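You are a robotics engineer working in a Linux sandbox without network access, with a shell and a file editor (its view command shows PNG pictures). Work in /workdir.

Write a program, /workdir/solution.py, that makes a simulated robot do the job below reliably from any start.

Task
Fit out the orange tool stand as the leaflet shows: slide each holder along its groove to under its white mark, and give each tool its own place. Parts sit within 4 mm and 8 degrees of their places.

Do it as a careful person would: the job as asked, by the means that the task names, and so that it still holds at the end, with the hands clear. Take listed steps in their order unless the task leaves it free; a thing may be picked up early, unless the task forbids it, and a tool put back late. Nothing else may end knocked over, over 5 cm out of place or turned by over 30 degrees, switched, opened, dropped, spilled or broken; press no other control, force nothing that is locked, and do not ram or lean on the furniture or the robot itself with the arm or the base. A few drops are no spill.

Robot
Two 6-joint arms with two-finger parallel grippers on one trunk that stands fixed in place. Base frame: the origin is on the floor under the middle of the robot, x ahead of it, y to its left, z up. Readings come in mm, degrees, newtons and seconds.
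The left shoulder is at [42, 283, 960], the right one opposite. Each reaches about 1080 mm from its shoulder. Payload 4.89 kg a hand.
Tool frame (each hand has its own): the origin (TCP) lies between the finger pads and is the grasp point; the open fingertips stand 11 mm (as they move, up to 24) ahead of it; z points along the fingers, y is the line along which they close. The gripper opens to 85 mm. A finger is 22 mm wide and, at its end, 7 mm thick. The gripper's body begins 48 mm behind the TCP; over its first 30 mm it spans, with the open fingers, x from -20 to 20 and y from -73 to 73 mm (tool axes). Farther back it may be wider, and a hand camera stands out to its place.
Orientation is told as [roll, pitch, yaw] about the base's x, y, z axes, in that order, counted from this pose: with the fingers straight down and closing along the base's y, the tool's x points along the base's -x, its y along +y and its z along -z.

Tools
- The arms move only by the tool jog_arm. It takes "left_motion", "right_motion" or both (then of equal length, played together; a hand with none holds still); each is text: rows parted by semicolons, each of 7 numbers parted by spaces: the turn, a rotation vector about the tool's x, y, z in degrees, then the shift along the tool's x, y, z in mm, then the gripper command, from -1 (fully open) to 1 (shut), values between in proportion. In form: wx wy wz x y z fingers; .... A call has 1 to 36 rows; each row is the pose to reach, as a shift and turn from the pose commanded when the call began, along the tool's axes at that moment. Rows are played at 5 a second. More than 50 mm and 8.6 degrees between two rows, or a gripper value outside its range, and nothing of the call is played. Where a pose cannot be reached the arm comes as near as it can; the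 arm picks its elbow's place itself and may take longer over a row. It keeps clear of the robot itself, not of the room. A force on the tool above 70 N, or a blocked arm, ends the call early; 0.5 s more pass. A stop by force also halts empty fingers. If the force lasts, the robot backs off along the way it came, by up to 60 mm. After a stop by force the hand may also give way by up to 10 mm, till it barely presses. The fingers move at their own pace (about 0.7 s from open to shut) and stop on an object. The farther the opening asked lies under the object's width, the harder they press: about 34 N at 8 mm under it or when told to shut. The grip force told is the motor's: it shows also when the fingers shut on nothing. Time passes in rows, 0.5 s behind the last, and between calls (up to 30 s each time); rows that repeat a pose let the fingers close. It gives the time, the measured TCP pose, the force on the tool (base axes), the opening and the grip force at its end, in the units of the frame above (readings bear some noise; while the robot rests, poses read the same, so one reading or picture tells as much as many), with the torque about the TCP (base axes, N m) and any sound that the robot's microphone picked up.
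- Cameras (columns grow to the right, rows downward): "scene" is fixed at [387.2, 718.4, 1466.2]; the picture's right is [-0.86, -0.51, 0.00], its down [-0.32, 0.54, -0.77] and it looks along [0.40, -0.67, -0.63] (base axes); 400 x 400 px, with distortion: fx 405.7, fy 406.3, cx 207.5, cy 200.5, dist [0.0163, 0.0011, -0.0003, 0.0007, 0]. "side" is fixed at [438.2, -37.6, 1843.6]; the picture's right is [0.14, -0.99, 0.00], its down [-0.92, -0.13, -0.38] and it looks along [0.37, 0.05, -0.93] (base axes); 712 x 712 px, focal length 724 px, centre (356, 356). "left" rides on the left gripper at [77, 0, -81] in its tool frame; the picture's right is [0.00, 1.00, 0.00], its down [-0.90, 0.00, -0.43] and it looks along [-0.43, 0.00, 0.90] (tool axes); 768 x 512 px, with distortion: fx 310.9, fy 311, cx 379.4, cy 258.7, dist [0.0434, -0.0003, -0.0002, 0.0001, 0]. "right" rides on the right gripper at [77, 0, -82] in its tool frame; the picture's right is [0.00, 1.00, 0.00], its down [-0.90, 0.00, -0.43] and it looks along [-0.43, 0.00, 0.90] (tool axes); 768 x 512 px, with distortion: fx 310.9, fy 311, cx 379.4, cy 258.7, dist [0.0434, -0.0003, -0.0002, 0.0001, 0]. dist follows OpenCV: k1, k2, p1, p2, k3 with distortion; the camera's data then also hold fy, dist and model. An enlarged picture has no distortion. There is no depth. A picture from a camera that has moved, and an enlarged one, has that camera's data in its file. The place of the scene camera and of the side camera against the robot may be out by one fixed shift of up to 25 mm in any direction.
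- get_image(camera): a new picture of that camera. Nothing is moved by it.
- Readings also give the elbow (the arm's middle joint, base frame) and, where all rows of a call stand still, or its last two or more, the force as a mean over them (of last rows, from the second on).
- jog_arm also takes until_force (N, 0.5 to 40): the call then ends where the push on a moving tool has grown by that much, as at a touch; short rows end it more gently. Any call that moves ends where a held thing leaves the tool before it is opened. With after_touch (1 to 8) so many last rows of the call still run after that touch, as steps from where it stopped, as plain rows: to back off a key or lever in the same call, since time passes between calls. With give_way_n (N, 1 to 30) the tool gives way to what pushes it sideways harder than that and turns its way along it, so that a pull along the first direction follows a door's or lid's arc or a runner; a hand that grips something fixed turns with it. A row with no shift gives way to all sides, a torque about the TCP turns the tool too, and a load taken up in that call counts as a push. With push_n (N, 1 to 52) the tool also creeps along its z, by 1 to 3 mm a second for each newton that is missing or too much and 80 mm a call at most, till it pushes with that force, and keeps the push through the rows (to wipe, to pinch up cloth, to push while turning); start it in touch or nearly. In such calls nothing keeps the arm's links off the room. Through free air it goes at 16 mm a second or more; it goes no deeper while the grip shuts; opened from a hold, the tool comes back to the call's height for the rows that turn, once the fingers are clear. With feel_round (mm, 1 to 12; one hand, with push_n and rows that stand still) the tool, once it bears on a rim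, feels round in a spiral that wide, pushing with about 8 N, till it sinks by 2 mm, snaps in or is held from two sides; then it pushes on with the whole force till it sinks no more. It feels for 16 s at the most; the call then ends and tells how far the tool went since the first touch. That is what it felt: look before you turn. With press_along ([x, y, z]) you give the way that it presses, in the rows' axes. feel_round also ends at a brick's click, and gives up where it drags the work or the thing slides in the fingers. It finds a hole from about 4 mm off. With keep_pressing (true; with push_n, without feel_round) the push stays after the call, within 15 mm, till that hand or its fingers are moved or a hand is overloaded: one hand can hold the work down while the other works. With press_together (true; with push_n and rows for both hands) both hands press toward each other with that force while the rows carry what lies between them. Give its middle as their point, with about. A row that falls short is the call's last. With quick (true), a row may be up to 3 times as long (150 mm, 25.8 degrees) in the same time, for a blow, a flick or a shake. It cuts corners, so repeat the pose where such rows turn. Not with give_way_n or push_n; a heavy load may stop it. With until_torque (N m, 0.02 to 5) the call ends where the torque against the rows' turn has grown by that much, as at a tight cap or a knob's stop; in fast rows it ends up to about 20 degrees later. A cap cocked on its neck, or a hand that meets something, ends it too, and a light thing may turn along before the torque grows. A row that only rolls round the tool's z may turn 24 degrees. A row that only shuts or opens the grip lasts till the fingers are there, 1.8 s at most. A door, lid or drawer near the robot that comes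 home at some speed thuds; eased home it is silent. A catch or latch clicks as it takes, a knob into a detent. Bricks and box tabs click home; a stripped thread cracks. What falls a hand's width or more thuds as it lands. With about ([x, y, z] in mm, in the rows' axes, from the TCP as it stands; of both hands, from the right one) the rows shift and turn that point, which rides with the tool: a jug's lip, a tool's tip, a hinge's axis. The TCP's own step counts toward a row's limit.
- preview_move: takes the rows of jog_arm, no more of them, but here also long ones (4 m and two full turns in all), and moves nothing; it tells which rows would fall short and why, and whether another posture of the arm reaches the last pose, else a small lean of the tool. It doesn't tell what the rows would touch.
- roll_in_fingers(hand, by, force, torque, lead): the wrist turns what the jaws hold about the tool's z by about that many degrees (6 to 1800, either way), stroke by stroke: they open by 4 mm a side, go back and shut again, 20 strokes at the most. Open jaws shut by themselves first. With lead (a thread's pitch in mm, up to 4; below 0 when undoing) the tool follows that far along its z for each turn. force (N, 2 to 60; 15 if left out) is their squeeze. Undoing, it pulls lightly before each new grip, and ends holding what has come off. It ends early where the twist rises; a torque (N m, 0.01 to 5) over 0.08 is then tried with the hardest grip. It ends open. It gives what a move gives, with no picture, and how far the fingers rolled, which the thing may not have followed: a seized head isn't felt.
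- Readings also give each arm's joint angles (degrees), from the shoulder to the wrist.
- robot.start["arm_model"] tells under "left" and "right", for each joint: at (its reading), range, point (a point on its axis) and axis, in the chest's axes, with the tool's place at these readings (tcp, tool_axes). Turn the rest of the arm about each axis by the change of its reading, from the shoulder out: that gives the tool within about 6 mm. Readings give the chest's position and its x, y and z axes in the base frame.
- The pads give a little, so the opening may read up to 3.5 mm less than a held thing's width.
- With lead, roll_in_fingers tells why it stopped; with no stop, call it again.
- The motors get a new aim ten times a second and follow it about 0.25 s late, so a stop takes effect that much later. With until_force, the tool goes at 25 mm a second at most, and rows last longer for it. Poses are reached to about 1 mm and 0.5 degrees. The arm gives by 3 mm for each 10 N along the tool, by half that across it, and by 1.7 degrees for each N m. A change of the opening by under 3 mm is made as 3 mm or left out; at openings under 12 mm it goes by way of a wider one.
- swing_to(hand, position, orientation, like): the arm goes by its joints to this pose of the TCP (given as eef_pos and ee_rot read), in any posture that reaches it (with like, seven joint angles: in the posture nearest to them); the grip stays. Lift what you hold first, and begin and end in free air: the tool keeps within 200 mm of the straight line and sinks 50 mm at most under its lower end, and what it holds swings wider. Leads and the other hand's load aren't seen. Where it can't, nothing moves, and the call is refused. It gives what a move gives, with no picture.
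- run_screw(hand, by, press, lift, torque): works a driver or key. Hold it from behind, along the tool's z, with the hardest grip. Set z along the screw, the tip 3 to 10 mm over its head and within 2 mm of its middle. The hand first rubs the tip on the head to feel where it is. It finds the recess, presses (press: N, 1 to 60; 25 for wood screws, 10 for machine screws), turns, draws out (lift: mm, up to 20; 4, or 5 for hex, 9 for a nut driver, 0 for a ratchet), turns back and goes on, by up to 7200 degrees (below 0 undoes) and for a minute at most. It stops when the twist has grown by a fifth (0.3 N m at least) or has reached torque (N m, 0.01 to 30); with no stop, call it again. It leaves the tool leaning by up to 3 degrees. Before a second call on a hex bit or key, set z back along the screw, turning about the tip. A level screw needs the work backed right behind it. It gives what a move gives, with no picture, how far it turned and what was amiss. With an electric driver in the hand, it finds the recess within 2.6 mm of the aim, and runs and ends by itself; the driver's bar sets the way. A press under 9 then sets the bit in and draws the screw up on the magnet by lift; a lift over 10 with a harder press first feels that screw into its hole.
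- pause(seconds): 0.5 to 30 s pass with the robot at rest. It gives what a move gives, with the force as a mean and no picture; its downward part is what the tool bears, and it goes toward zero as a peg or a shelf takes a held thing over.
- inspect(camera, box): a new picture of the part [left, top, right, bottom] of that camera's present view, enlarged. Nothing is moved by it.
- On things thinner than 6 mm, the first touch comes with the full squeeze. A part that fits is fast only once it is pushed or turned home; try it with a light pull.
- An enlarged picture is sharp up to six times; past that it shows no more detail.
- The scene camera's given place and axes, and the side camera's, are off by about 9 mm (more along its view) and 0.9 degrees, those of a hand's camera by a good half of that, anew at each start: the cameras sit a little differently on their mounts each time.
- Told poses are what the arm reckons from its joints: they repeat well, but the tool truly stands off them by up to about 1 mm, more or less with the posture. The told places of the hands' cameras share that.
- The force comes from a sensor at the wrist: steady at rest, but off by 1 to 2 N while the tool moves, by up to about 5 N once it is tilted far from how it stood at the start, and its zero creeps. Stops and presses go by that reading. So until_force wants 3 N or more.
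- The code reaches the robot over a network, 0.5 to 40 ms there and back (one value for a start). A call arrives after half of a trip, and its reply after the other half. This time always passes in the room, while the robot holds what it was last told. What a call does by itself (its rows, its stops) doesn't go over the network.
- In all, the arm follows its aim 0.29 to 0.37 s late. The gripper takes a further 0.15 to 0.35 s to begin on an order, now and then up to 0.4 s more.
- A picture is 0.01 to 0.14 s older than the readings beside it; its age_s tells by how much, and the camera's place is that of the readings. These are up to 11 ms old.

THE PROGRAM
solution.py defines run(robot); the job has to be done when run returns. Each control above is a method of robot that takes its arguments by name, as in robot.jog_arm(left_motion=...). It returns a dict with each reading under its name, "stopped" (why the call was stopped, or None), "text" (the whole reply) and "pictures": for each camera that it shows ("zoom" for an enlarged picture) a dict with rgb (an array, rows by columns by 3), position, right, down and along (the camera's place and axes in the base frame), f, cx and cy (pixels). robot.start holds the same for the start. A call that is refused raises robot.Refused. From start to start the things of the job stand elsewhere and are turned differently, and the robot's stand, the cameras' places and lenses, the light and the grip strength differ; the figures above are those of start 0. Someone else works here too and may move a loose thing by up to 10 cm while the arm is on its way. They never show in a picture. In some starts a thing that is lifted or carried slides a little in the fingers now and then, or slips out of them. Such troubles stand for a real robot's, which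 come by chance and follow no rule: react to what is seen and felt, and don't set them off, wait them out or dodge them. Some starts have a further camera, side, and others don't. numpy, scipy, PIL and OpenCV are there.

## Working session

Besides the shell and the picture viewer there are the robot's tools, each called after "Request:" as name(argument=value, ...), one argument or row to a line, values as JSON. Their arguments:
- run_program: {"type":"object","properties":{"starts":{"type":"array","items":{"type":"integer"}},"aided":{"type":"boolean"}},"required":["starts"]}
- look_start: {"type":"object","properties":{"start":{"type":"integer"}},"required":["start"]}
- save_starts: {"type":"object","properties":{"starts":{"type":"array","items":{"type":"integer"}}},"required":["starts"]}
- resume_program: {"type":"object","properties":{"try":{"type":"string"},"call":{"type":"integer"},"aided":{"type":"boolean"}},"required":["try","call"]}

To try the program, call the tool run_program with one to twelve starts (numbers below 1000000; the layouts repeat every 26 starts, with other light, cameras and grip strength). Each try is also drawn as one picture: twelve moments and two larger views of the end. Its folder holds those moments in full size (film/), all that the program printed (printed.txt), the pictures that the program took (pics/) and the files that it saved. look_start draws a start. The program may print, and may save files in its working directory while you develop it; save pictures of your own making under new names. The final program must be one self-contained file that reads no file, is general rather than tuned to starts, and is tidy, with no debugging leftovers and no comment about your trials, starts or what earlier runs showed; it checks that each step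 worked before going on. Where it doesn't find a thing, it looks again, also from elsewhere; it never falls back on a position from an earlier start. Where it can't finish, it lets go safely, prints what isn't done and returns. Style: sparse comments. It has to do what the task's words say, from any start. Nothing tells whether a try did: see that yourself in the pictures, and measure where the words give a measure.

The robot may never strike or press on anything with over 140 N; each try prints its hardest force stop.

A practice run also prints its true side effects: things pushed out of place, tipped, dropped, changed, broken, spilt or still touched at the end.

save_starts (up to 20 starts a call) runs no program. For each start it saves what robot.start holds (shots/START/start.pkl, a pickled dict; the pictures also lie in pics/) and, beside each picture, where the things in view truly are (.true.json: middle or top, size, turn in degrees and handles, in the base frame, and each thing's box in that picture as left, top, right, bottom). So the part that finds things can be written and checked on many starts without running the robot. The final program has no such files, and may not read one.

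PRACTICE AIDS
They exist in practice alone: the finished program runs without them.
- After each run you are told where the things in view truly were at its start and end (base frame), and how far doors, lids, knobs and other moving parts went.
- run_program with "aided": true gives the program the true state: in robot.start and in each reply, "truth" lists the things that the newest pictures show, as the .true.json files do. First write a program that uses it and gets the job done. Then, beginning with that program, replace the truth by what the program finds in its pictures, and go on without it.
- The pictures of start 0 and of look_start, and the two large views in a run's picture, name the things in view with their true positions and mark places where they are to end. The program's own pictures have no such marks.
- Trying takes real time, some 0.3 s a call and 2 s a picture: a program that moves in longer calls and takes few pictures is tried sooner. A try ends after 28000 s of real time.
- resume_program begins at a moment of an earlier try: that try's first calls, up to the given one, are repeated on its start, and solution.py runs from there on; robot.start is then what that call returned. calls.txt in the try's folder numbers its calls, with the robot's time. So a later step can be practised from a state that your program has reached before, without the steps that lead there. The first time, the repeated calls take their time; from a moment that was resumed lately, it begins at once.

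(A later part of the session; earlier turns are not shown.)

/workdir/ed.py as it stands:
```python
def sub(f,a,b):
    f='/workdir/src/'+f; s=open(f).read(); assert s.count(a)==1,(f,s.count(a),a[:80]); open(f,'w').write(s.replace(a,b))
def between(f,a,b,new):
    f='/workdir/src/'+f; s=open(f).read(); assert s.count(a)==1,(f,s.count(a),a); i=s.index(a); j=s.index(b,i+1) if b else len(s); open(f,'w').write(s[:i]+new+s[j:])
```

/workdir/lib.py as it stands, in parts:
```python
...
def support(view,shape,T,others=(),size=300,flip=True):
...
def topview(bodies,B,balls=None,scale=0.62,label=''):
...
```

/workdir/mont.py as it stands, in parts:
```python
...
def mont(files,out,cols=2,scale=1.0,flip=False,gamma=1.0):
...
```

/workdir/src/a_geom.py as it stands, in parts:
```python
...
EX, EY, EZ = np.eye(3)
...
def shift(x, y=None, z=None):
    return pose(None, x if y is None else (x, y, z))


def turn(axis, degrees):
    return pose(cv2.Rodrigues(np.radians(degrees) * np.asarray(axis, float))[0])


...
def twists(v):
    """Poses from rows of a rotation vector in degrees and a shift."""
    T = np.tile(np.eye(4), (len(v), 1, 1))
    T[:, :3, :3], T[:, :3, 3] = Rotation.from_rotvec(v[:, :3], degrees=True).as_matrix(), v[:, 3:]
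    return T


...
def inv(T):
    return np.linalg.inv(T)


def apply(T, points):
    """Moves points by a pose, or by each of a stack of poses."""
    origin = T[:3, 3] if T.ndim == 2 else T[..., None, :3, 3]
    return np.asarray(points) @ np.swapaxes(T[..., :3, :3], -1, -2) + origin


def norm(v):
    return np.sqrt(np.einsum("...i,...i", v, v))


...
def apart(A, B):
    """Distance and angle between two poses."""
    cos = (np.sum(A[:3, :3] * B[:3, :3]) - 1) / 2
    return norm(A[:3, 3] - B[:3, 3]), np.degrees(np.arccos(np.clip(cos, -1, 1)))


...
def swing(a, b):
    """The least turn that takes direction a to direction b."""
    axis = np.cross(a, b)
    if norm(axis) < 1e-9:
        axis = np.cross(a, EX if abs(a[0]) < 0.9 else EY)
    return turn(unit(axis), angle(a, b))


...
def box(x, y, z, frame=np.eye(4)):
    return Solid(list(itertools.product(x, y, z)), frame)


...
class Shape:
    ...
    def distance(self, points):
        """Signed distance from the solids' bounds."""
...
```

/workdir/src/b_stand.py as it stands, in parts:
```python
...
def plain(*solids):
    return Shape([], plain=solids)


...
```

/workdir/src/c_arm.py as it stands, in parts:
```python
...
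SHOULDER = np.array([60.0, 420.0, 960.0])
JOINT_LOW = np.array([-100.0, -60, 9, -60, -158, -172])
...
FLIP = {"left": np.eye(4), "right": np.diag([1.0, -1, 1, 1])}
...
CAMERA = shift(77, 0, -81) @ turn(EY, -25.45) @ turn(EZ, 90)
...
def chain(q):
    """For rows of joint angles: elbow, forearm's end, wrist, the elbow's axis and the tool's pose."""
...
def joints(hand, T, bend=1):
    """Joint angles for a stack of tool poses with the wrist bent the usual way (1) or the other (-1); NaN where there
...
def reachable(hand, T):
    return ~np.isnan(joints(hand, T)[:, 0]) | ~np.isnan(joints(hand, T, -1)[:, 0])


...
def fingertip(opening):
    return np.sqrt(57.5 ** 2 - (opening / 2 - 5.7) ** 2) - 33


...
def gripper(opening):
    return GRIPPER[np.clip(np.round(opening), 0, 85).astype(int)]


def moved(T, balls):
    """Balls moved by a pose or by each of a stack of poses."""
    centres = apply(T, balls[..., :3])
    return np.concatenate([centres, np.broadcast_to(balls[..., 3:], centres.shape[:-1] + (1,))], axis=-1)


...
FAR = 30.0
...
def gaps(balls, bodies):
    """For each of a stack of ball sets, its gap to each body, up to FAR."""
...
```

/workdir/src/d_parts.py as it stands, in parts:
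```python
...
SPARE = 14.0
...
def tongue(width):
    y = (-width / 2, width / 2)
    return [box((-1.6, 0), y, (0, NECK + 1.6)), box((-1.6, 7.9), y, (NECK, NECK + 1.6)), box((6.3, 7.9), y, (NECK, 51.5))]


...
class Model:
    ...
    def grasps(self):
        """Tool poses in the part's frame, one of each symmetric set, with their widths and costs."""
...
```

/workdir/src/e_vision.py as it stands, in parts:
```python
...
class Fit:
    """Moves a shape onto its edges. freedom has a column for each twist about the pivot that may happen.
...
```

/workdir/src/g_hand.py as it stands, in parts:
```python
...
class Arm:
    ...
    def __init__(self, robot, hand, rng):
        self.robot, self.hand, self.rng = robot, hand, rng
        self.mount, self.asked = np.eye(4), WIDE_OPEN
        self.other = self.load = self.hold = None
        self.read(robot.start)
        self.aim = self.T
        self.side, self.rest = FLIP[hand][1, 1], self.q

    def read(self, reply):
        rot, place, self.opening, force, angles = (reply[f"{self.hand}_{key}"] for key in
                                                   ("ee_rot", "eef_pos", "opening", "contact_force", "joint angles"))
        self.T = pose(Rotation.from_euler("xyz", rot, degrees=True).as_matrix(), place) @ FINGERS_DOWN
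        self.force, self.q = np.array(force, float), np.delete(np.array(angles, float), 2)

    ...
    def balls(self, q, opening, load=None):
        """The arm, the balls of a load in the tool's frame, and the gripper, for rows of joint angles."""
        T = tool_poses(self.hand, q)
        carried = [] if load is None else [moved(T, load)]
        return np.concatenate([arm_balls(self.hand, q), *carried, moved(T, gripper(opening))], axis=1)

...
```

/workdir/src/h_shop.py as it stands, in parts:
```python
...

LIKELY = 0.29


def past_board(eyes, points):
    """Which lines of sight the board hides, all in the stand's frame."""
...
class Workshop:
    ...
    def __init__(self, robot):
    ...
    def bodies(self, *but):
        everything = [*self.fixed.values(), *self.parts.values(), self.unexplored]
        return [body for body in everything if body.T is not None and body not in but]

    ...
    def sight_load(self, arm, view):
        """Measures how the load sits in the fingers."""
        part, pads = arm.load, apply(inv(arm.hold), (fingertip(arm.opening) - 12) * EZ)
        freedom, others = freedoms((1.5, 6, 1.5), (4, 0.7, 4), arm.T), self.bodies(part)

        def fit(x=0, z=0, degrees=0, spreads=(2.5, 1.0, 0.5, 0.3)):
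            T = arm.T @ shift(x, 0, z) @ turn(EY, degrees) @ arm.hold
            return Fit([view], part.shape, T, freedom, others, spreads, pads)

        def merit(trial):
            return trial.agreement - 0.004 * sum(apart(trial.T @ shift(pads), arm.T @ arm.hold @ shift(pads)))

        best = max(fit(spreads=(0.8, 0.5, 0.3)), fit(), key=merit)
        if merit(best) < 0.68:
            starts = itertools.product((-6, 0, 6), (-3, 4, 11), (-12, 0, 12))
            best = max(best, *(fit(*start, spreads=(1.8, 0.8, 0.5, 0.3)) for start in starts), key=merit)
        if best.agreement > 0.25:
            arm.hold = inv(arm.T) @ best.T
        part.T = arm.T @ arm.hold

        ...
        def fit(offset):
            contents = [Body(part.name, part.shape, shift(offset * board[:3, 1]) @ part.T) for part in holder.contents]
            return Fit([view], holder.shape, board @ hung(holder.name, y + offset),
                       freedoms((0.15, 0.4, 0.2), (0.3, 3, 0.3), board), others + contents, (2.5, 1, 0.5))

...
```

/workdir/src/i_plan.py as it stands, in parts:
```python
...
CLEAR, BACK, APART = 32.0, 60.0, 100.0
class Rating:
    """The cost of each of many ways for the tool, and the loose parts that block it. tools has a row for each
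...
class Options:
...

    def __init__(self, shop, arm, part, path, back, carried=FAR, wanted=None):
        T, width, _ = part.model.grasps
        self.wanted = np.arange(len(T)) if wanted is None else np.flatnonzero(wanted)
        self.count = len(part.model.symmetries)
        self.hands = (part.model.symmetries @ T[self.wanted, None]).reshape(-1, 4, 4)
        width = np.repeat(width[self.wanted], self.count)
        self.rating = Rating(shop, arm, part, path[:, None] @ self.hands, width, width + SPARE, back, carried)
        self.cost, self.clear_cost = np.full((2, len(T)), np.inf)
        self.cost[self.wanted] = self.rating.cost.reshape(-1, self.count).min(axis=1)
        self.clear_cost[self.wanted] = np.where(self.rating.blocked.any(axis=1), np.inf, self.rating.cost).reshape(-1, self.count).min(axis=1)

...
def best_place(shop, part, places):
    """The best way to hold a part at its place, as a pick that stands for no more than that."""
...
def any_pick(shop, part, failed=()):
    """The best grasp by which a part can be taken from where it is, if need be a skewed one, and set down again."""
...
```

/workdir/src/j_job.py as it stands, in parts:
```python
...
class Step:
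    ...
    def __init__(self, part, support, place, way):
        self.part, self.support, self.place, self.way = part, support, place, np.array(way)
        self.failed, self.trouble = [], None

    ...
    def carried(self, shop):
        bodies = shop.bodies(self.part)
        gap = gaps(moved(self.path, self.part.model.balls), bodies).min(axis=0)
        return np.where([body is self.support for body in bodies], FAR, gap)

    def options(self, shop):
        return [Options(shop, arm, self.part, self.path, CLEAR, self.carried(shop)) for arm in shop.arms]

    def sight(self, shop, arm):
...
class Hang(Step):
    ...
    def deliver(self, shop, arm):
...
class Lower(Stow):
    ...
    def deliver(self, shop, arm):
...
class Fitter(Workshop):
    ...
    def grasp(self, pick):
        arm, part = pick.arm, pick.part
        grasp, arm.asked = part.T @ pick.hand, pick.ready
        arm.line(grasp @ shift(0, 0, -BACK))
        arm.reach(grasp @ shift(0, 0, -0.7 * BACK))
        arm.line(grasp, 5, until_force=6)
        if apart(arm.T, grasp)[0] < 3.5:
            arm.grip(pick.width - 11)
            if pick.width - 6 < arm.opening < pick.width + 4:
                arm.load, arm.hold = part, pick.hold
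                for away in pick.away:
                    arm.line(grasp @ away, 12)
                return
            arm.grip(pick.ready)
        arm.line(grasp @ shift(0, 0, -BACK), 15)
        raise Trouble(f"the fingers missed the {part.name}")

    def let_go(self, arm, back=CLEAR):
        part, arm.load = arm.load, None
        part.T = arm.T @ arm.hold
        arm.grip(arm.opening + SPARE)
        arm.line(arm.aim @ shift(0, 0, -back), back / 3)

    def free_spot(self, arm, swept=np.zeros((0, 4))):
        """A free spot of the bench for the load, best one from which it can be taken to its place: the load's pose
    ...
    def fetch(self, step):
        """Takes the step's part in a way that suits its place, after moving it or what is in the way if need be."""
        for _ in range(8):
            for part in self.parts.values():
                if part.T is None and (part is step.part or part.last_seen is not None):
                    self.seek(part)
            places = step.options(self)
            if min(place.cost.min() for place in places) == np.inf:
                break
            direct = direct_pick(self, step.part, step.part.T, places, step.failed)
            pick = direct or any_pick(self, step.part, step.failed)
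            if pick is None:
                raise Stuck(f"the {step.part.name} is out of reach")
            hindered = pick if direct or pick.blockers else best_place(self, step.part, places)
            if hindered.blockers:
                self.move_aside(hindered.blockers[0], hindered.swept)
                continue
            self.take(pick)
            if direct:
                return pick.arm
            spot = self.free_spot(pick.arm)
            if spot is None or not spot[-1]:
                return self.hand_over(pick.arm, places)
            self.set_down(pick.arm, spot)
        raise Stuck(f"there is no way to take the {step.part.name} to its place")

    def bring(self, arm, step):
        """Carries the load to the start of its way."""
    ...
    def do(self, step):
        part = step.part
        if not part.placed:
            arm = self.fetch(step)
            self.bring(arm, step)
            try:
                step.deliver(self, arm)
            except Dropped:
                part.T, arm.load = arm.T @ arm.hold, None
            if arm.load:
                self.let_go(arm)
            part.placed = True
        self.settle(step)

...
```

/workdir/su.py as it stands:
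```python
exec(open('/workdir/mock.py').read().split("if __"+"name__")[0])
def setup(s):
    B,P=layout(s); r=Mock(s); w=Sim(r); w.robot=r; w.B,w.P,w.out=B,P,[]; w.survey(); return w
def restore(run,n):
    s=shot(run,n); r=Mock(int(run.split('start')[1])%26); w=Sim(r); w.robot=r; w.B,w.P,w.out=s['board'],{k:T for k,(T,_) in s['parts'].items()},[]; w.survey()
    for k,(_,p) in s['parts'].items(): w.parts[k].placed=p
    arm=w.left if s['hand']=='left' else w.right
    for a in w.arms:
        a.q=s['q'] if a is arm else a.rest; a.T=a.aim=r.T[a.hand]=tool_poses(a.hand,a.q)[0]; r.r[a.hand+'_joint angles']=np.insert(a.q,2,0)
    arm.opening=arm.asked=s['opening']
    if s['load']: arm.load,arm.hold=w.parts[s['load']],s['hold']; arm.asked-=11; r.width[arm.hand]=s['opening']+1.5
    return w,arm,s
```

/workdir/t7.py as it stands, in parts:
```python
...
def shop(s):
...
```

View /tmp/m.png

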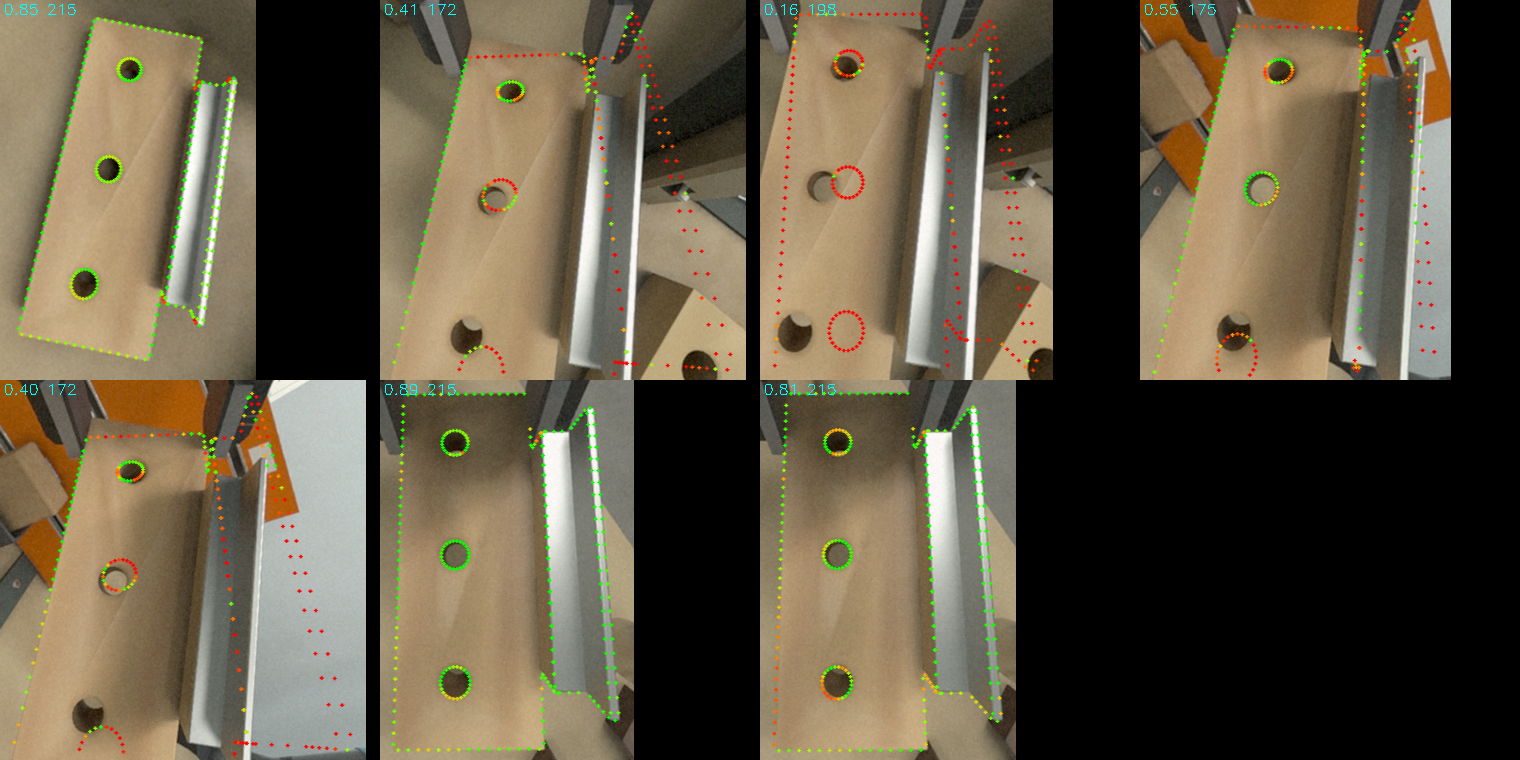

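```bash
cd /workdir && python3 - <<'E'
from ed import *
between('h_shop.py',"        def fit(x=0, z=0, degrees=0, spreads","        if best.agreement > 0.25:","""        def fit(spreads, slip=np.eye(4)):
            return Fit([view], part.shape, arm.T @ slip @ arm.hold, freedom, others, spreads + (0.5, 0.3), pads)

        def merit(trial):
            return trial.agreement - 0.004 * sum(apart(trial.T @ shift(pads), arm.T @ arm.hold @ shift(pads)))

        best = max(fit((0.8,)), fit((2.5, 1)), key=merit)
        if merit(best) < 0.68:
            best = max(best, *(fit((1.8, 0.8), slip) for slip in SLIPS), key=merit)
""")
sub('h_shop.py',"LIKELY = 0.29\n","""LIKELY = 0.29
SLIPS = twists(np.array([*itertools.product([0], (-12, 0, 12), [0], (-6, 0, 6), [0], (-3, 4, 11)),
                         *itertools.product((-8, 0, 8), [0], (-8, 0, 8), [0], [0], [0])], float))
""")
sub('i_plan.py',"def __init__(self, shop, arm, part, path, back, carried=FAR, wanted=None):","def __init__(self, shop, arm, part, path, back, carried=FAR, wanted=None, blindness=None):")
sub('i_plan.py',"        self.cost, self.clear_cost = np.full((2, len(T)), np.inf)\n","""        if blindness:
            self.rating.cost += blindness(self.rating.tools[1] @ CAMERA)
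        self.cost, self.clear_cost = np.full((2, len(T)), np.inf)
""")
sub('j_job.py',"""self.path, CLEAR, self.carried(shop)) for arm in shop.arms]
""","""self.path, CLEAR, self.carried(shop), blindness=self.blindness) for arm in shop.arms]

    def blindness(self, cameras):
        \"\"\"A cost for cameras that look at the work from behind the board's face.\"\"\"
        return np.clip(apply(inv(self.support.T), cameras[:, :3, 3])[:, 0] / 4 + 2, 0, 10)
""")
sub('j_job.py',"""        for _ in range(8):
            for part in self.parts.values():
                if part.T is None""","""        choosy = True
        for _ in range(8):
            for part in self.parts.values():
                if part.T is None""")
sub('j_job.py',"""            pick = direct or any_pick(self, step.part, step.failed)
""","""            best = best_place(self, step.part, places)
            if direct and choosy and direct.cost > best.cost + 9 + 6 * len(direct.blockers):
                direct = None
            pick = direct or any_pick(self, step.part, step.failed)
""")
sub('j_job.py',"pick.blockers else best_place(self, step.part, places)","pick.blockers else best")
sub('j_job.py',"""            spot = self.free_spot(pick.arm)
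            if spot is None""","""            spot, choosy = self.free_spot(pick.arm), False
            if spot is None""")
sub('j_job.py',"arm.load, arm.hold = part, pick.hold\n","arm.load, arm.hold, arm.pick = part, pick.hold, pick\n")
sub('g_hand.py',"self.other = self.load = self.hold = None","self.other = self.load = self.hold = self.pick = None")
between('j_job.py',"            self.bring(arm, step)\n","            if arm.load:\n                self.let_go(arm)","""            step.failed.append(arm.pick)
            self.bring(arm, step)
            try:
                step.deliver(self, arm)
            except Dropped:
                part.T, arm.load = arm.T @ arm.hold, None
""")
E
sed -i 's/self.failed, self.trouble = \[\], None/self.tried, self.trouble = [], None/; s/\.failed\b/.tried/g' src/j_job.py; sed -i 's/\bfailed\b/tried/g; s/like those of picks that tried\./like those of picks that were tried before./' src/i_plan.py; grep -n "tried" src/*.py | cut -c1-150; cat t22.py t23.py
```

```text
src/i_plan.py:85:def direct_pick(shop, part, T, places, tried=()):
src/i_plan.py:91:        cost = own + pick.cost + place.cost + 0.3 * arm.parked + shunned(tried, arm, grasps)
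src/i_plan.py:109:def shunned(tried, arm, hands):
src/i_plan.py:110:    """A cost for the tool poses that are turned much like those of picks that were tried before."""
src/i_plan.py:112:                      .max(axis=1) > 2.9) for pick in tried if pick.arm is arm)
src/i_plan.py:115:def any_pick(shop, part, tried=()):
src/i_plan.py:136:            cost = rating.cost + own[k] + (norm(skew[:, :3] * (1, 0, 0.7)) / 8) ** 2 + shunned(tried, arm, hands)
src/j_job.py:10:        self.tried, self.trouble = [], None
src/j_job.py:244:                self.step_of[pick.part].tried.append(pick)
src/j_job.py:331:        pick = any_pick(self, part, self.step_of[part].tried)
src/j_job.py:349:            direct = direct_pick(self, step.part, step.part.T, places, step.tried)
src/j_job.py:353:            pick = direct or any_pick(self, step.part, step.tried)
src/j_job.py:451:            step.tried.append(arm.pick)
exec(open('/workdir/su.py').read())
ims=[]
for s in map(int,sys.argv[1:]):
    w=setup(s); im=topview(w.bodies(),w.B,None,0.62,f'{s} {six(w.B)[2:5].round()}')
    for side in (1,-1):
        p=apply(inv(w.B),(60,420*side,0)); c=(int((600-p[1])*.62),int((260-p[0])*.62)); cv2.circle(im,c,int(927*.62),(0,160,0) if side>0 else (200,0,200),1)
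    ims.append(im)
    out=[]
    for n,p in w.parts.items():
        k=any_pick(w,p)
        if k is None or k.cost>8: out.append(f'{n} {apply(inv(w.B),p.middle).round()} {None if k is None else (k.arm.hand,round(k.cost),[b.name for b in k.blockers])}')
    print(s,out)
mont(ims,'/tmp/m.png',2)
exec(open('/workdir/su.py').read())
from scipy.optimize import differential_evolution as de
JOINT_LOW[2]=5
def best(w,part,arm,bend,middle,axis,width,lim,spare=8):
    fixed=list(w.fixed.values())
    def hands(x):
        x=x.T; n=len(x); Z=np.zeros(n)
        tw=lambda *c: twists(np.stack(c,axis=1))
        return part.T@tw(Z,Z,x[:,0],Z,Z,Z)@shift(middle)@swing(EY,axis)@tw(Z,x[:,1],Z,Z,Z,Z)@tw(Z,Z,180*(x[:,2]>0),Z,Z,Z)@tw(x[:,3],Z,x[:,4],x[:,5],Z,x[:,6]-fingertip(width))
    def f(x):
        T=hands(x); q=joints(arm.hand,T,bend); ok=~np.isnan(q[:,0])
        wr=(FLIP[arm.hand]@T)[:,:3,3]-242*(FLIP[arm.hand]@T)[:,:3,2]-SHOULDER
        c=200+norm(wr)/10
        if ok.any():
            b=arm.balls(q[ok],width+spare); g=gaps(b,fixed).min(axis=1)
            own=(part.shape.distance(apply(inv(part.T),b[:,33:,:3]))-b[:,33:,3]).min(axis=1)
            c[ok]=-np.minimum(g,own*4)
        return c
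    r=de(f,[(-180,180) if part.model.round else (0,1e-6),(-180,180),(-1,1),(-lim,lim),(-lim,lim),(-6,6),(1,14)],vectorized=True,updating='deferred',popsize=60,maxiter=120,polish=False,seed=1,tol=0,mutation=(0.3,0.9),strategy='rand1bin',recombination=0.9)
    T=hands(r.x[:,None]); q=joints(arm.hand,T,bend)
    lim=fixed[np.argmin(gaps(arm.balls(q,width+spare),fixed))].name if r.fun<150 else ''
    return round(-r.fun,1),lim,(inv(w.B)@T)[0,:3,2].round(2),r.x[3:].round(),q[0].round()
for s,name,hand in ((15,'gold centre','right'),(24,'walnut rack','right'),(9,'silver centre','left'),(9,'silver centre','right'),(5,'silver centre','left'),(20,'pocket','right')):
    w=setup(s); part=w.parts[name]; arm=getattr(w,hand)
    for middle,axis,width,c in part.model.grips:
        if axis is EZ or (name=='walnut rack' and abs(middle[1])==47): continue
        for lim in (3,20): print(s,name,hand,middle,width,lim,*best(w,part,arm,1,middle,axis,width,lim),flush=True)
```

```bash
cd /workdir && python3 t22.py 1 5 9 15 20 24
```

```text
1 ['silver centre [92. 55. 40.] None']
5 ['silver centre [ 35. 169.  40.] None']
9 ['silver centre [76. 86. 40.] None']
15 ['gold centre [-78. 344.  37.] None']
20 ['pocket [  58. -131.   26.] None']
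24 ["gold centre [154. 204.  37.] ('right', 10, [])", 'walnut rack [ 68. 276.  26.] None']
```

View /tmp/m.png

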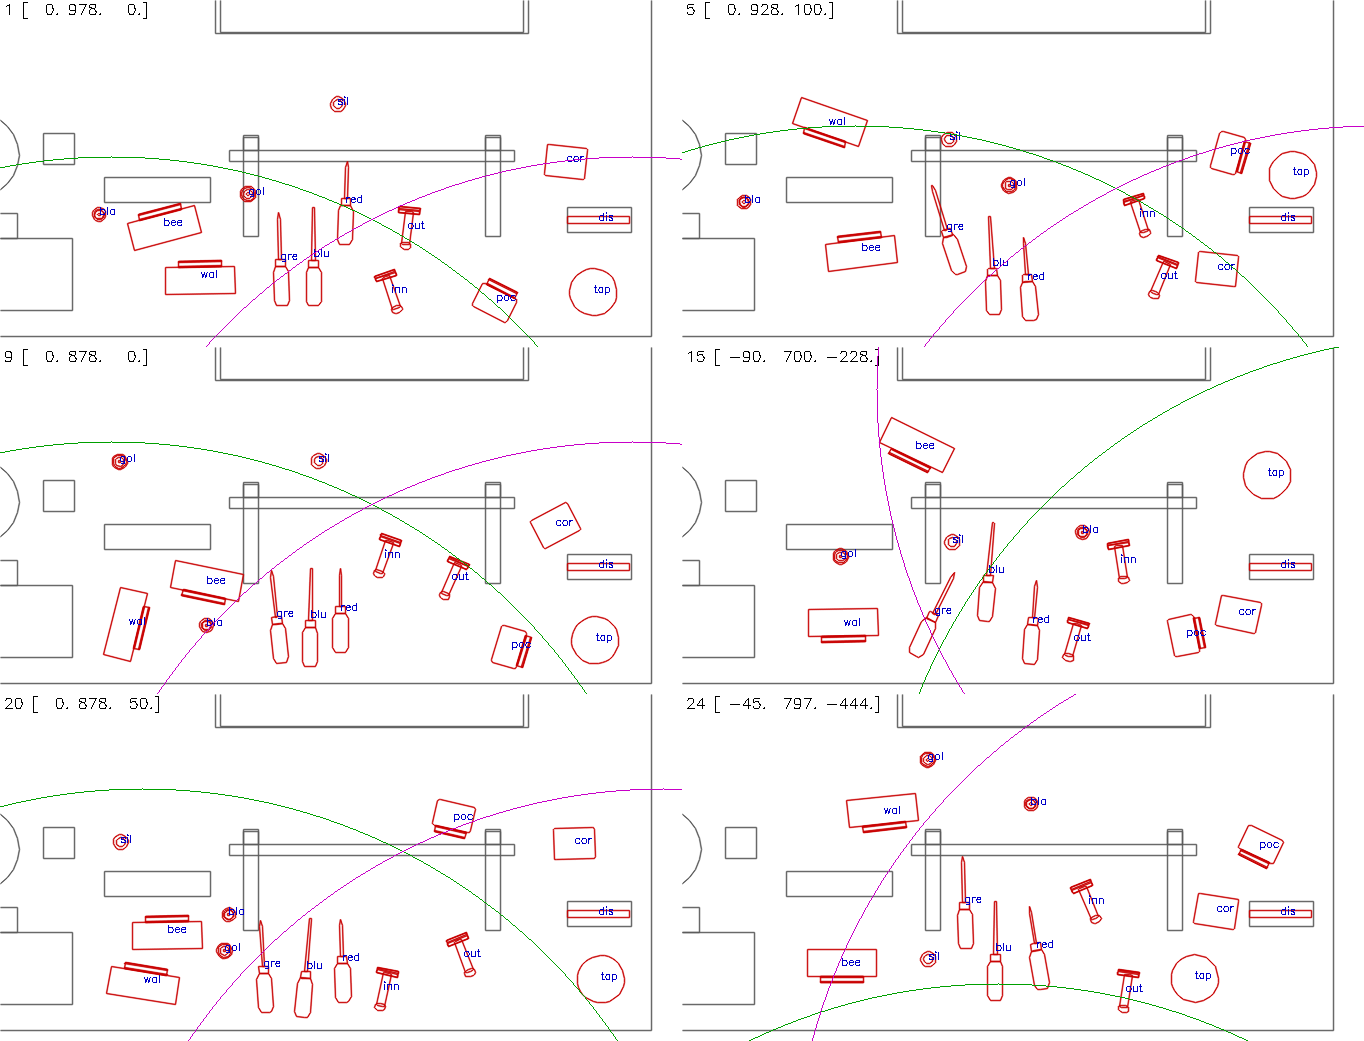

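```bash
cd /workdir && cat > t23.py <<'E'
exec(open('/workdir/su.py').read())
from scipy.optimize import differential_evolution as de
JOINT_LOW[2]=6
def arm_balls(hand, q):
    elbow, end, wrist, v, T = chain(q)
    z, knee = T[:, :3, 2], end - 134 * v
    links = [(elbow - 7 * v, end - 7 * v, 28, 39), (end + 13 * v, knee+7*v, 10, 40.5),
             (1.1 * knee - 0.1 * wrist, 1.1*wrist-.1*knee, 9, 40.5), (wrist - 20 * z, wrist + 68 * z, 7, 40.5)]
    centres = np.concatenate([np.linspace(a, b, n, axis=1) for a, b, n, _ in links], axis=1)
    radii = np.concatenate([np.full(n, r) for _, _, n, r in links])
    return np.dstack([centres * np.diag(FLIP[hand])[:3], np.tile(radii, (len(q), 1))])
def best(w,part,arm,bend,middle,axis,width,lim,spare=8,slide=6,hollow=False):
    fixed=list(w.fixed.values())
    def hands(x):
        x=x.T; n=len(x); Z=np.zeros(n)
        tw=lambda *c: twists(np.stack(c,axis=1))
        return part.T@tw(Z,Z,x[:,0],Z,Z,Z)@shift(middle)@swing(EY,axis)@tw(Z,x[:,1],Z,Z,Z,Z)@tw(Z,Z,180*(x[:,2]>0),Z,Z,Z)@tw(x[:,3],Z,x[:,4],x[:,5],Z,x[:,6]-fingertip(width))
    def f(x):
        T=hands(x); q=joints(arm.hand,T,bend); ok=~np.isnan(q[:,0])
        wr=(FLIP[arm.hand]@T)[:,:3,3]-242*(FLIP[arm.hand]@T)[:,:3,2]-SHOULDER
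        c=200+norm(wr)/10
        if ok.any():
            b=arm.balls(q[ok],width+spare); g=gaps(b,fixed).min(axis=1)
            own=(part.shape.distance(apply(inv(part.T),b[:,54:,:3]))-b[:,54:,3]).min(axis=1)
            c[ok]=-np.minimum(g,own*6)
        return c
    r=de(f,[(-180,180) if part.model.round else (0,1e-6),(-180,180),(-1,1),(-lim,lim),(-lim,lim),(-slide,slide),(1,14)],vectorized=True,updating='deferred',popsize=50,maxiter=100,polish=False,seed=1,tol=0,mutation=(0.3,0.9),strategy='rand1bin',recombination=0.9)
    T=hands(r.x[:,None]); q=joints(arm.hand,T,bend); lim=''
    if r.fun<150:
        b=arm.balls(q,width+spare); lim=fixed[np.argmin(gaps(b,fixed))].name+str(np.argmin(gaps(b[0][:,None],fixed).min(axis=1)))
    return round(-r.fun,1),lim,(inv(w.B)@T)[0,:3,2].round(2),r.x[3:].round(),q[0].round()
if __name__=='__main__':
  walls=[box((-43.6,-41.2),(-31,31),(0,31.7)),box((-4,-1.6),(-31,31),(0,31.7)),box((-43.6,-1.6),(-31,-28.6),(0,31.7)),box((-43.6,-1.6),(28.6,31),(0,31.7)),box((-43.6,-1.6),(-31,31),(0,4))]
  C=[(15,'gold centre','right',[((0,0,63),EY,24.8),((0,0,50),EY,20.8)]),(9,'silver centre','left',[((0,0,55),EY,24)]),(5,'silver centre','left',[((0,0,55),EY,24)]),
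   (24,'walnut rack','right',[((-23.6,y,24),EX,44) for y in (-52,52)]+[((7.1,y,46),EX,1.6) for y in (-30,30)]+[((-0.8,0,40),EY,70)]),
   (20,'pocket','right',[((-25,0,25),EY,62),((-38,0,28),EY,62),((-21.8,0,25),EX,43.6)]+[((-26,y,27),EY,2.4) for y in (-29.8,29.8)]+[((-42.4,y,27),EX,2.4) for y in (-14,14)])]
  for s,name,hand,G in C[int(sys.argv[1])::2]:
    w=setup(s); part=w.parts[name]; arm=getattr(w,hand)
    if name=='pocket': part.shape=plain(*walls,*tongue(50))
    for middle,axis,width in G:
        for lim in (3,20): print(s,middle,width,lim,*best(w,part,arm,1,middle,axis,width,lim,8 if width>5 else 14),flush=True)
E
export OMP_NUM_THREADS=1; python3 t23.py 0 > /tmp/a.txt & python3 t23.py 1; wait; cat /tmp/a.txt
```

```text
9 (0, 0, 55) 24 3 -2.9 board204 [-0.08 -0.81 -0.59] [-3. -1.  4.  4.] [  -1.   87.    6.   84.   36. -102.]
9 (0, 0, 55) 24 20 -0.8 board204 [-0.05 -0.74 -0.67] [-7. 15.  4. 10.] [   1.   82.   14.   93.   42. -116.]
24 (-23.6, -52, 24) 44 3 -42.2 board17 [-0.14  0.93 -0.35] [2. 2. 6. 3.] [-11.  99.   7. 155.  32. 146.]
24 (-23.6, -52, 24) 44 20 -42.2 board18 [-0.22  0.79 -0.58] [ 8. 18. -1.  7.] [-10.  93.   7. 126.  40. 146.]
24 (-23.6, 52, 24) 44 3 -10.8 board204 [-0.02  0.19 -0.98] [-0.  3.  6.  3.] [ -5.  83.   6.  96.  81. 127.]
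24 (-23.6, 52, 24) 44 20 -7.4 board38 [-0.03  0.17 -0.99] [-1. 19.  4.  1.] [ -6.  83.   6.  94.  81. -37.]
24 (7.1, -30, 46) 1.6 3 -14.9 posts52 [-0.02  0.38 -0.93] [-1.  1.  6.  1.] [ -3.  84.   6. 104.  73. 130.]
24 (7.1, -30, 46) 1.6 20 -8.3 board29 [ 0.22  0.18 -0.96] [-14. -18.  -5.   1.] [  2.  83.   7. 106.  92. 114.]
24 (7.1, 30, 46) 1.6 3 -19.9 posts215 [-0.07  0.21 -0.98] [ 3. -2.  6.  3.] [ -4.  82.   6.  93.  78. 123.]
24 (7.1, 30, 46) 1.6 20 -13.3 board205 [-0.35  0.43 -0.83] [-18.  17.  -4.   5.] [-10.  83.   6.  87.  57. -48.]
24 (-0.8, 0, 40) 70 3 -12.3 board190 [ 0.91  0.1  -0.4 ] [-0. -3. -6.  6.] [ 10.  86.  32. 175. 134.  22.]
24 (-0.8, 0, 40) 70 20 -10.8 board197 [ 0.67 -0.16 -0.73] [-13. -19.   6.   1.] [   9.   87.    9.  116.  129. -153.]
15 (0, 0, 63) 24.8 3 -1.1 shelf28 [-0.58  0.26 -0.77] [ 2. -2. -6.  1.] [ -1.  85.   9. 111.  54. 119.]
15 (0, 0, 63) 24.8 20 -1.7 posts39 [-0.61  0.26 -0.75] [ 11. -13.   2.   2.] [ -1.  86.   6. 110.  52. 118.]
15 (0, 0, 50) 20.8 3 -4.2 shelf28 [-0.59  0.27 -0.76] [-0.  3. -2.  1.] [ -1.  86.   8. 113.  54. -57.]
15 (0, 0, 50) 20.8 20 -4.5 block120 [-0.59  0.27 -0.76] [ 1. 10. -1.  2.] [ -1.  87.   7. 113.  54. -51.]
5 (0, 0, 55) 24 3 -13.3 board133 [ 0.79 -0.55 -0.26] [ 2. -1.  5.  1.] [-11.  73.  70. 211.  46. 165.]
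5 (0, 0, 55) 24 20 -11.9 board71 [ 0.41 -0.83 -0.38] [-10.  15.  -5.   3.] [-15.  70.  62. 159.  25. 108.]
20 (-25, 0, 25) 62 3 -15.2 board212 [ 0.88 -0.15 -0.46] [-3. -3. -6.  1.] [ 20.  75.  58. 193. 116.  13.]
20 (-25, 0, 25) 62 20 -14.4 board173 [ 0.89  0.01 -0.45] [-12.  14.  -4.   2.] [ 17.  74.  63. 198. 105.  28.]
20 (-38, 0, 28) 62 3 -18.9 board51 [ 0.15 -0.02 -0.99] [-1. -3.  6.  1.] [ 13.  79.  15. 103.  93.  23.]
20 (-38, 0, 28) 62 20 -10.1 posts52 [ 0.08  0.26 -0.96] [16.  5.  6.  2.] [   9.   83.    7.   97.   76. -153.]
20 (-21.8, 0, 25) 43.6 3 -15.7 board208 [ 0.21  0.93 -0.31] [ 0. -3. -6.  1.] [ -3.  80.  47. 154.  20. 116.]
20 (-21.8, 0, 25) 43.6 20 -15.3 board190 [ 0.04  0.96 -0.28] [10. -4. -5.  5.] [ -3.  81.  39. 116.  16.  86.]
20 (-26, -29.8, 27) 2.4 3 -19.2 board51 [ 0.17  0.01 -0.98] [-3. -2. -3.  2.] [15. 83.  6. 99. 92. 25.]
20 (-26, -29.8, 27) 2.4 20 -13.4 board218 [ 0.09  0.29 -0.95] [18. 15.  5.  6.] [  10.   84.    7.   99.   74. -140.]
20 (-26, 29.8, 27) 2.4 3 -13.7 board217 [ 0.04 -0.06 -1.  ] [ 3. -3.  6.  1.] [12. 79. 12. 93. 94. 22.]
20 (-26, 29.8, 27) 2.4 20 -13.2 board217 [ 0.04 -0.06 -1.  ] [  3. -12.   6.   1.] [12. 80. 11. 92. 94. 13.]
20 (-42.4, -14, 27) 2.4 3 -6.6 board42 [ 0.07  0.54 -0.84] [-3.  3. -6.  6.] [  5.  78.  23. 109.  58. -68.]
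20 (-42.4, -14, 27) 2.4 20 2.6 board205 [-0.    0.58 -0.81] [-8. 15. -6.  4.] [  4.  85.   7.  95.  55. -59.]
20 (-42.4, 14, 27) 2.4 3 -7.9 board205 [ 0.02  0.32 -0.95] [-3.  3. -6.  5.] [  7.  84.   6.  93.  72. -67.]
20 (-42.4, 14, 27) 2.4 20 0.4 board41 [-0.01  0.45 -0.9 ] [-7. 19. -6.  7.] [  5.  84.   7.  92.  64. -54.]
```

```bash
cd /workdir && cat > t32.py <<'E'
exec(open('/workdir/su.py').read())
def landings(w,part,T0,radius=150,count=150000):
    model,rng=part.model,w.rng; grasps,width,own=model.grasps; out=[]
    for arm in w.arms:
        k,spin=rng.integers(len(grasps),size=count),rng.integers(len(model.symmetries),size=count)
        off=np.c_[rng.uniform(-radius,radius,(count,2)),np.zeros(count)]
        T=np.tile(T0,(count,1,1)); T[:,:3,3]+=off; tools=T@model.symmetries[spin]@grasps[k]
        keep=np.flatnonzero((tools[:,2,2]<-.2)); keep=keep[reachable(arm.hand,tools[keep])][:6000]
        if not len(keep): continue
        t=tools[keep]; l=shift(0,0,20)@t
        r=Rating(w,arm,part,np.array([l@shift(0,0,-BACK),l,t]),width[k[keep]],width[k[keep]]+SPARE,BACK,margin=1)
        ok=r.cost<np.inf; out.append(np.c_[off[keep][ok,:2],(r.cost-6*r.blocked.sum(axis=1))[ok]])
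    return np.vstack(out)
def strokes(w,part,pusher,tip,opening,count=40000):
    rng=w.rng; res=[]
    com=apply(part.T,np.average(part.model.balls[:,:3],axis=0,weights=part.model.balls[:,3]**2)); com[2]=w.B[2,3]+4
    for arm in w.arms:
        a=rng.uniform(0,2*np.pi,count); d=np.c_[np.cos(a),np.sin(a),0*a]
        T=np.tile(np.eye(4),(count,1,1)); T[:,:3,:3]=Rotation.random(count,random_state=rng).as_matrix()
        back=np.zeros(count)
        for _ in range(40): back+=2*(part.shape.distance(apply(inv(part.T),com-back[:,None]*d))<6)
        T[:,:3,3]=com-back[:,None]*d-T[:,:3,:3]@tip
        keep=np.flatnonzero(T[:,2,2]<0); keep=keep[reachable(arm.hand,T[keep])][:5000]
        if not len(keep): continue
        T,d=T[keep],d[keep]; b=moved(T,np.vstack([pusher,gripper(opening)])); g=(part.shape.distance(apply(inv(part.T),b[...,:3]))-b[...,3]).min(axis=1)
        T,d=T[g>0],d[g>0]; E=T.copy(); E[:,:3,3]+=30*d
        carried=np.minimum(gaps(moved(T,pusher),w.bodies(part)),gaps(moved(E,pusher),w.bodies(part)))+2 if len(pusher) else FAR
        r=Rating(w,arm,part,np.array([shift(0,0,40)@T,T,E]),opening,opening,1,carried,margin=1)
        ok=r.cost<np.inf; res.append(d[ok]@w.B[:3,:3])
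    d=np.vstack(res); return ''.join(str(min(9,c)) if c else '.' for c in np.bincount((np.degrees(np.arctan2(d[:,1],d[:,0]))%360//15).astype(int),minlength=24))
ims=[]
for s,name in ((5,'silver centre'),(9,'silver centre'),(15,'gold centre'),(20,'pocket'),(24,'walnut rack'),(1,'silver centre')):
    w=setup(s); part=w.parts[name]; t=time.time(); c=apply(inv(w.B),part.middle)
    im=topview(w.bodies(),w.B,None,1.6); px=lambda p:(int((600-p[1])*1.6),int((260-p[0])*1.6))
    for x,y,cost in landings(w,part,part.T): cv2.circle(im,px(apply(inv(w.B),part.middle+(x,y,0))),2,(0,160,0) if cost<4 else (0,160,255),-1)
    x,y=px(c); im=cv2.copyMakeBorder(im,250,250,250,250,0)[y:y+500,x:x+500]; ims.append(im)
    print(s,name,f'{time.time()-t:.1f}','   +x    +y    -x    -y')
    print('  fingers         ',strokes(w,part,np.zeros((0,4)),(fingertip(0)+5)*EZ,0))
    tool=MODELS['blue tool']
    for ang in (0,30,-30,60,-60):
        hold=turn(EY,180+ang)@shift(0,0,-55); print('  tool',f'{ang:4d}','       ',strokes(w,part,moved(hold,tool.balls),apply(hold,(0,0,-83)),24.6))
mont(ims,'/tmp/m.png',3)
E
python3 t32.py
```

```text
5 silver centre 4.0    +x    +y    -x    -y
  fingers          ........................
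  tool    0         ........................
  tool   30         ........................
  tool  -30         ........................
  tool   60         ..............2.........
  tool  -60         ..............1.........
9 silver centre 4.6    +x    +y    -x    -y
  fingers          ........................
  tool    0         ...........1..1133.311.1
  tool   30         .......1.3.1..1..1......
  tool  -30         4.1.......311121.4211112
  tool   60         .................1......
  tool  -60         1..........1.....111.1..
15 gold centre 3.7    +x    +y    -x    -y
  fingers          ........................
  tool    0         ...899999........2995...
  tool   30         ...499999.......13896...
  tool  -30         ...999999........4998...
  tool   60         ....12111.......1.1.....
  tool  -60         ....23..1.......11211...
20 pocket 5.0    +x    +y    -x    -y
  fingers          ........................
  tool    0         ....79997538464.........
  tool   30         ...27999887443..........
  tool  -30         ....99959685722.........
  tool   60         ...332234..1............
  tool  -60         ...26889832233..........
24 walnut rack 4.7    +x    +y    -x    -y
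  fingers          ........................
  tool    0         99996766912.....69899999
  tool   30         9999953821......31999999
  tool  -30         99997534611.1...64999999
  tool   60         25982.321........1577766
  tool  -60         568652..1........1443956
1 silver centre 3.6    +x    +y    -x    -y
  fingers          ........................
  tool    0         ........................
  tool   30         ........................
  tool  -30         ........................
  tool   60         ........................
  tool  -60         ........................
```

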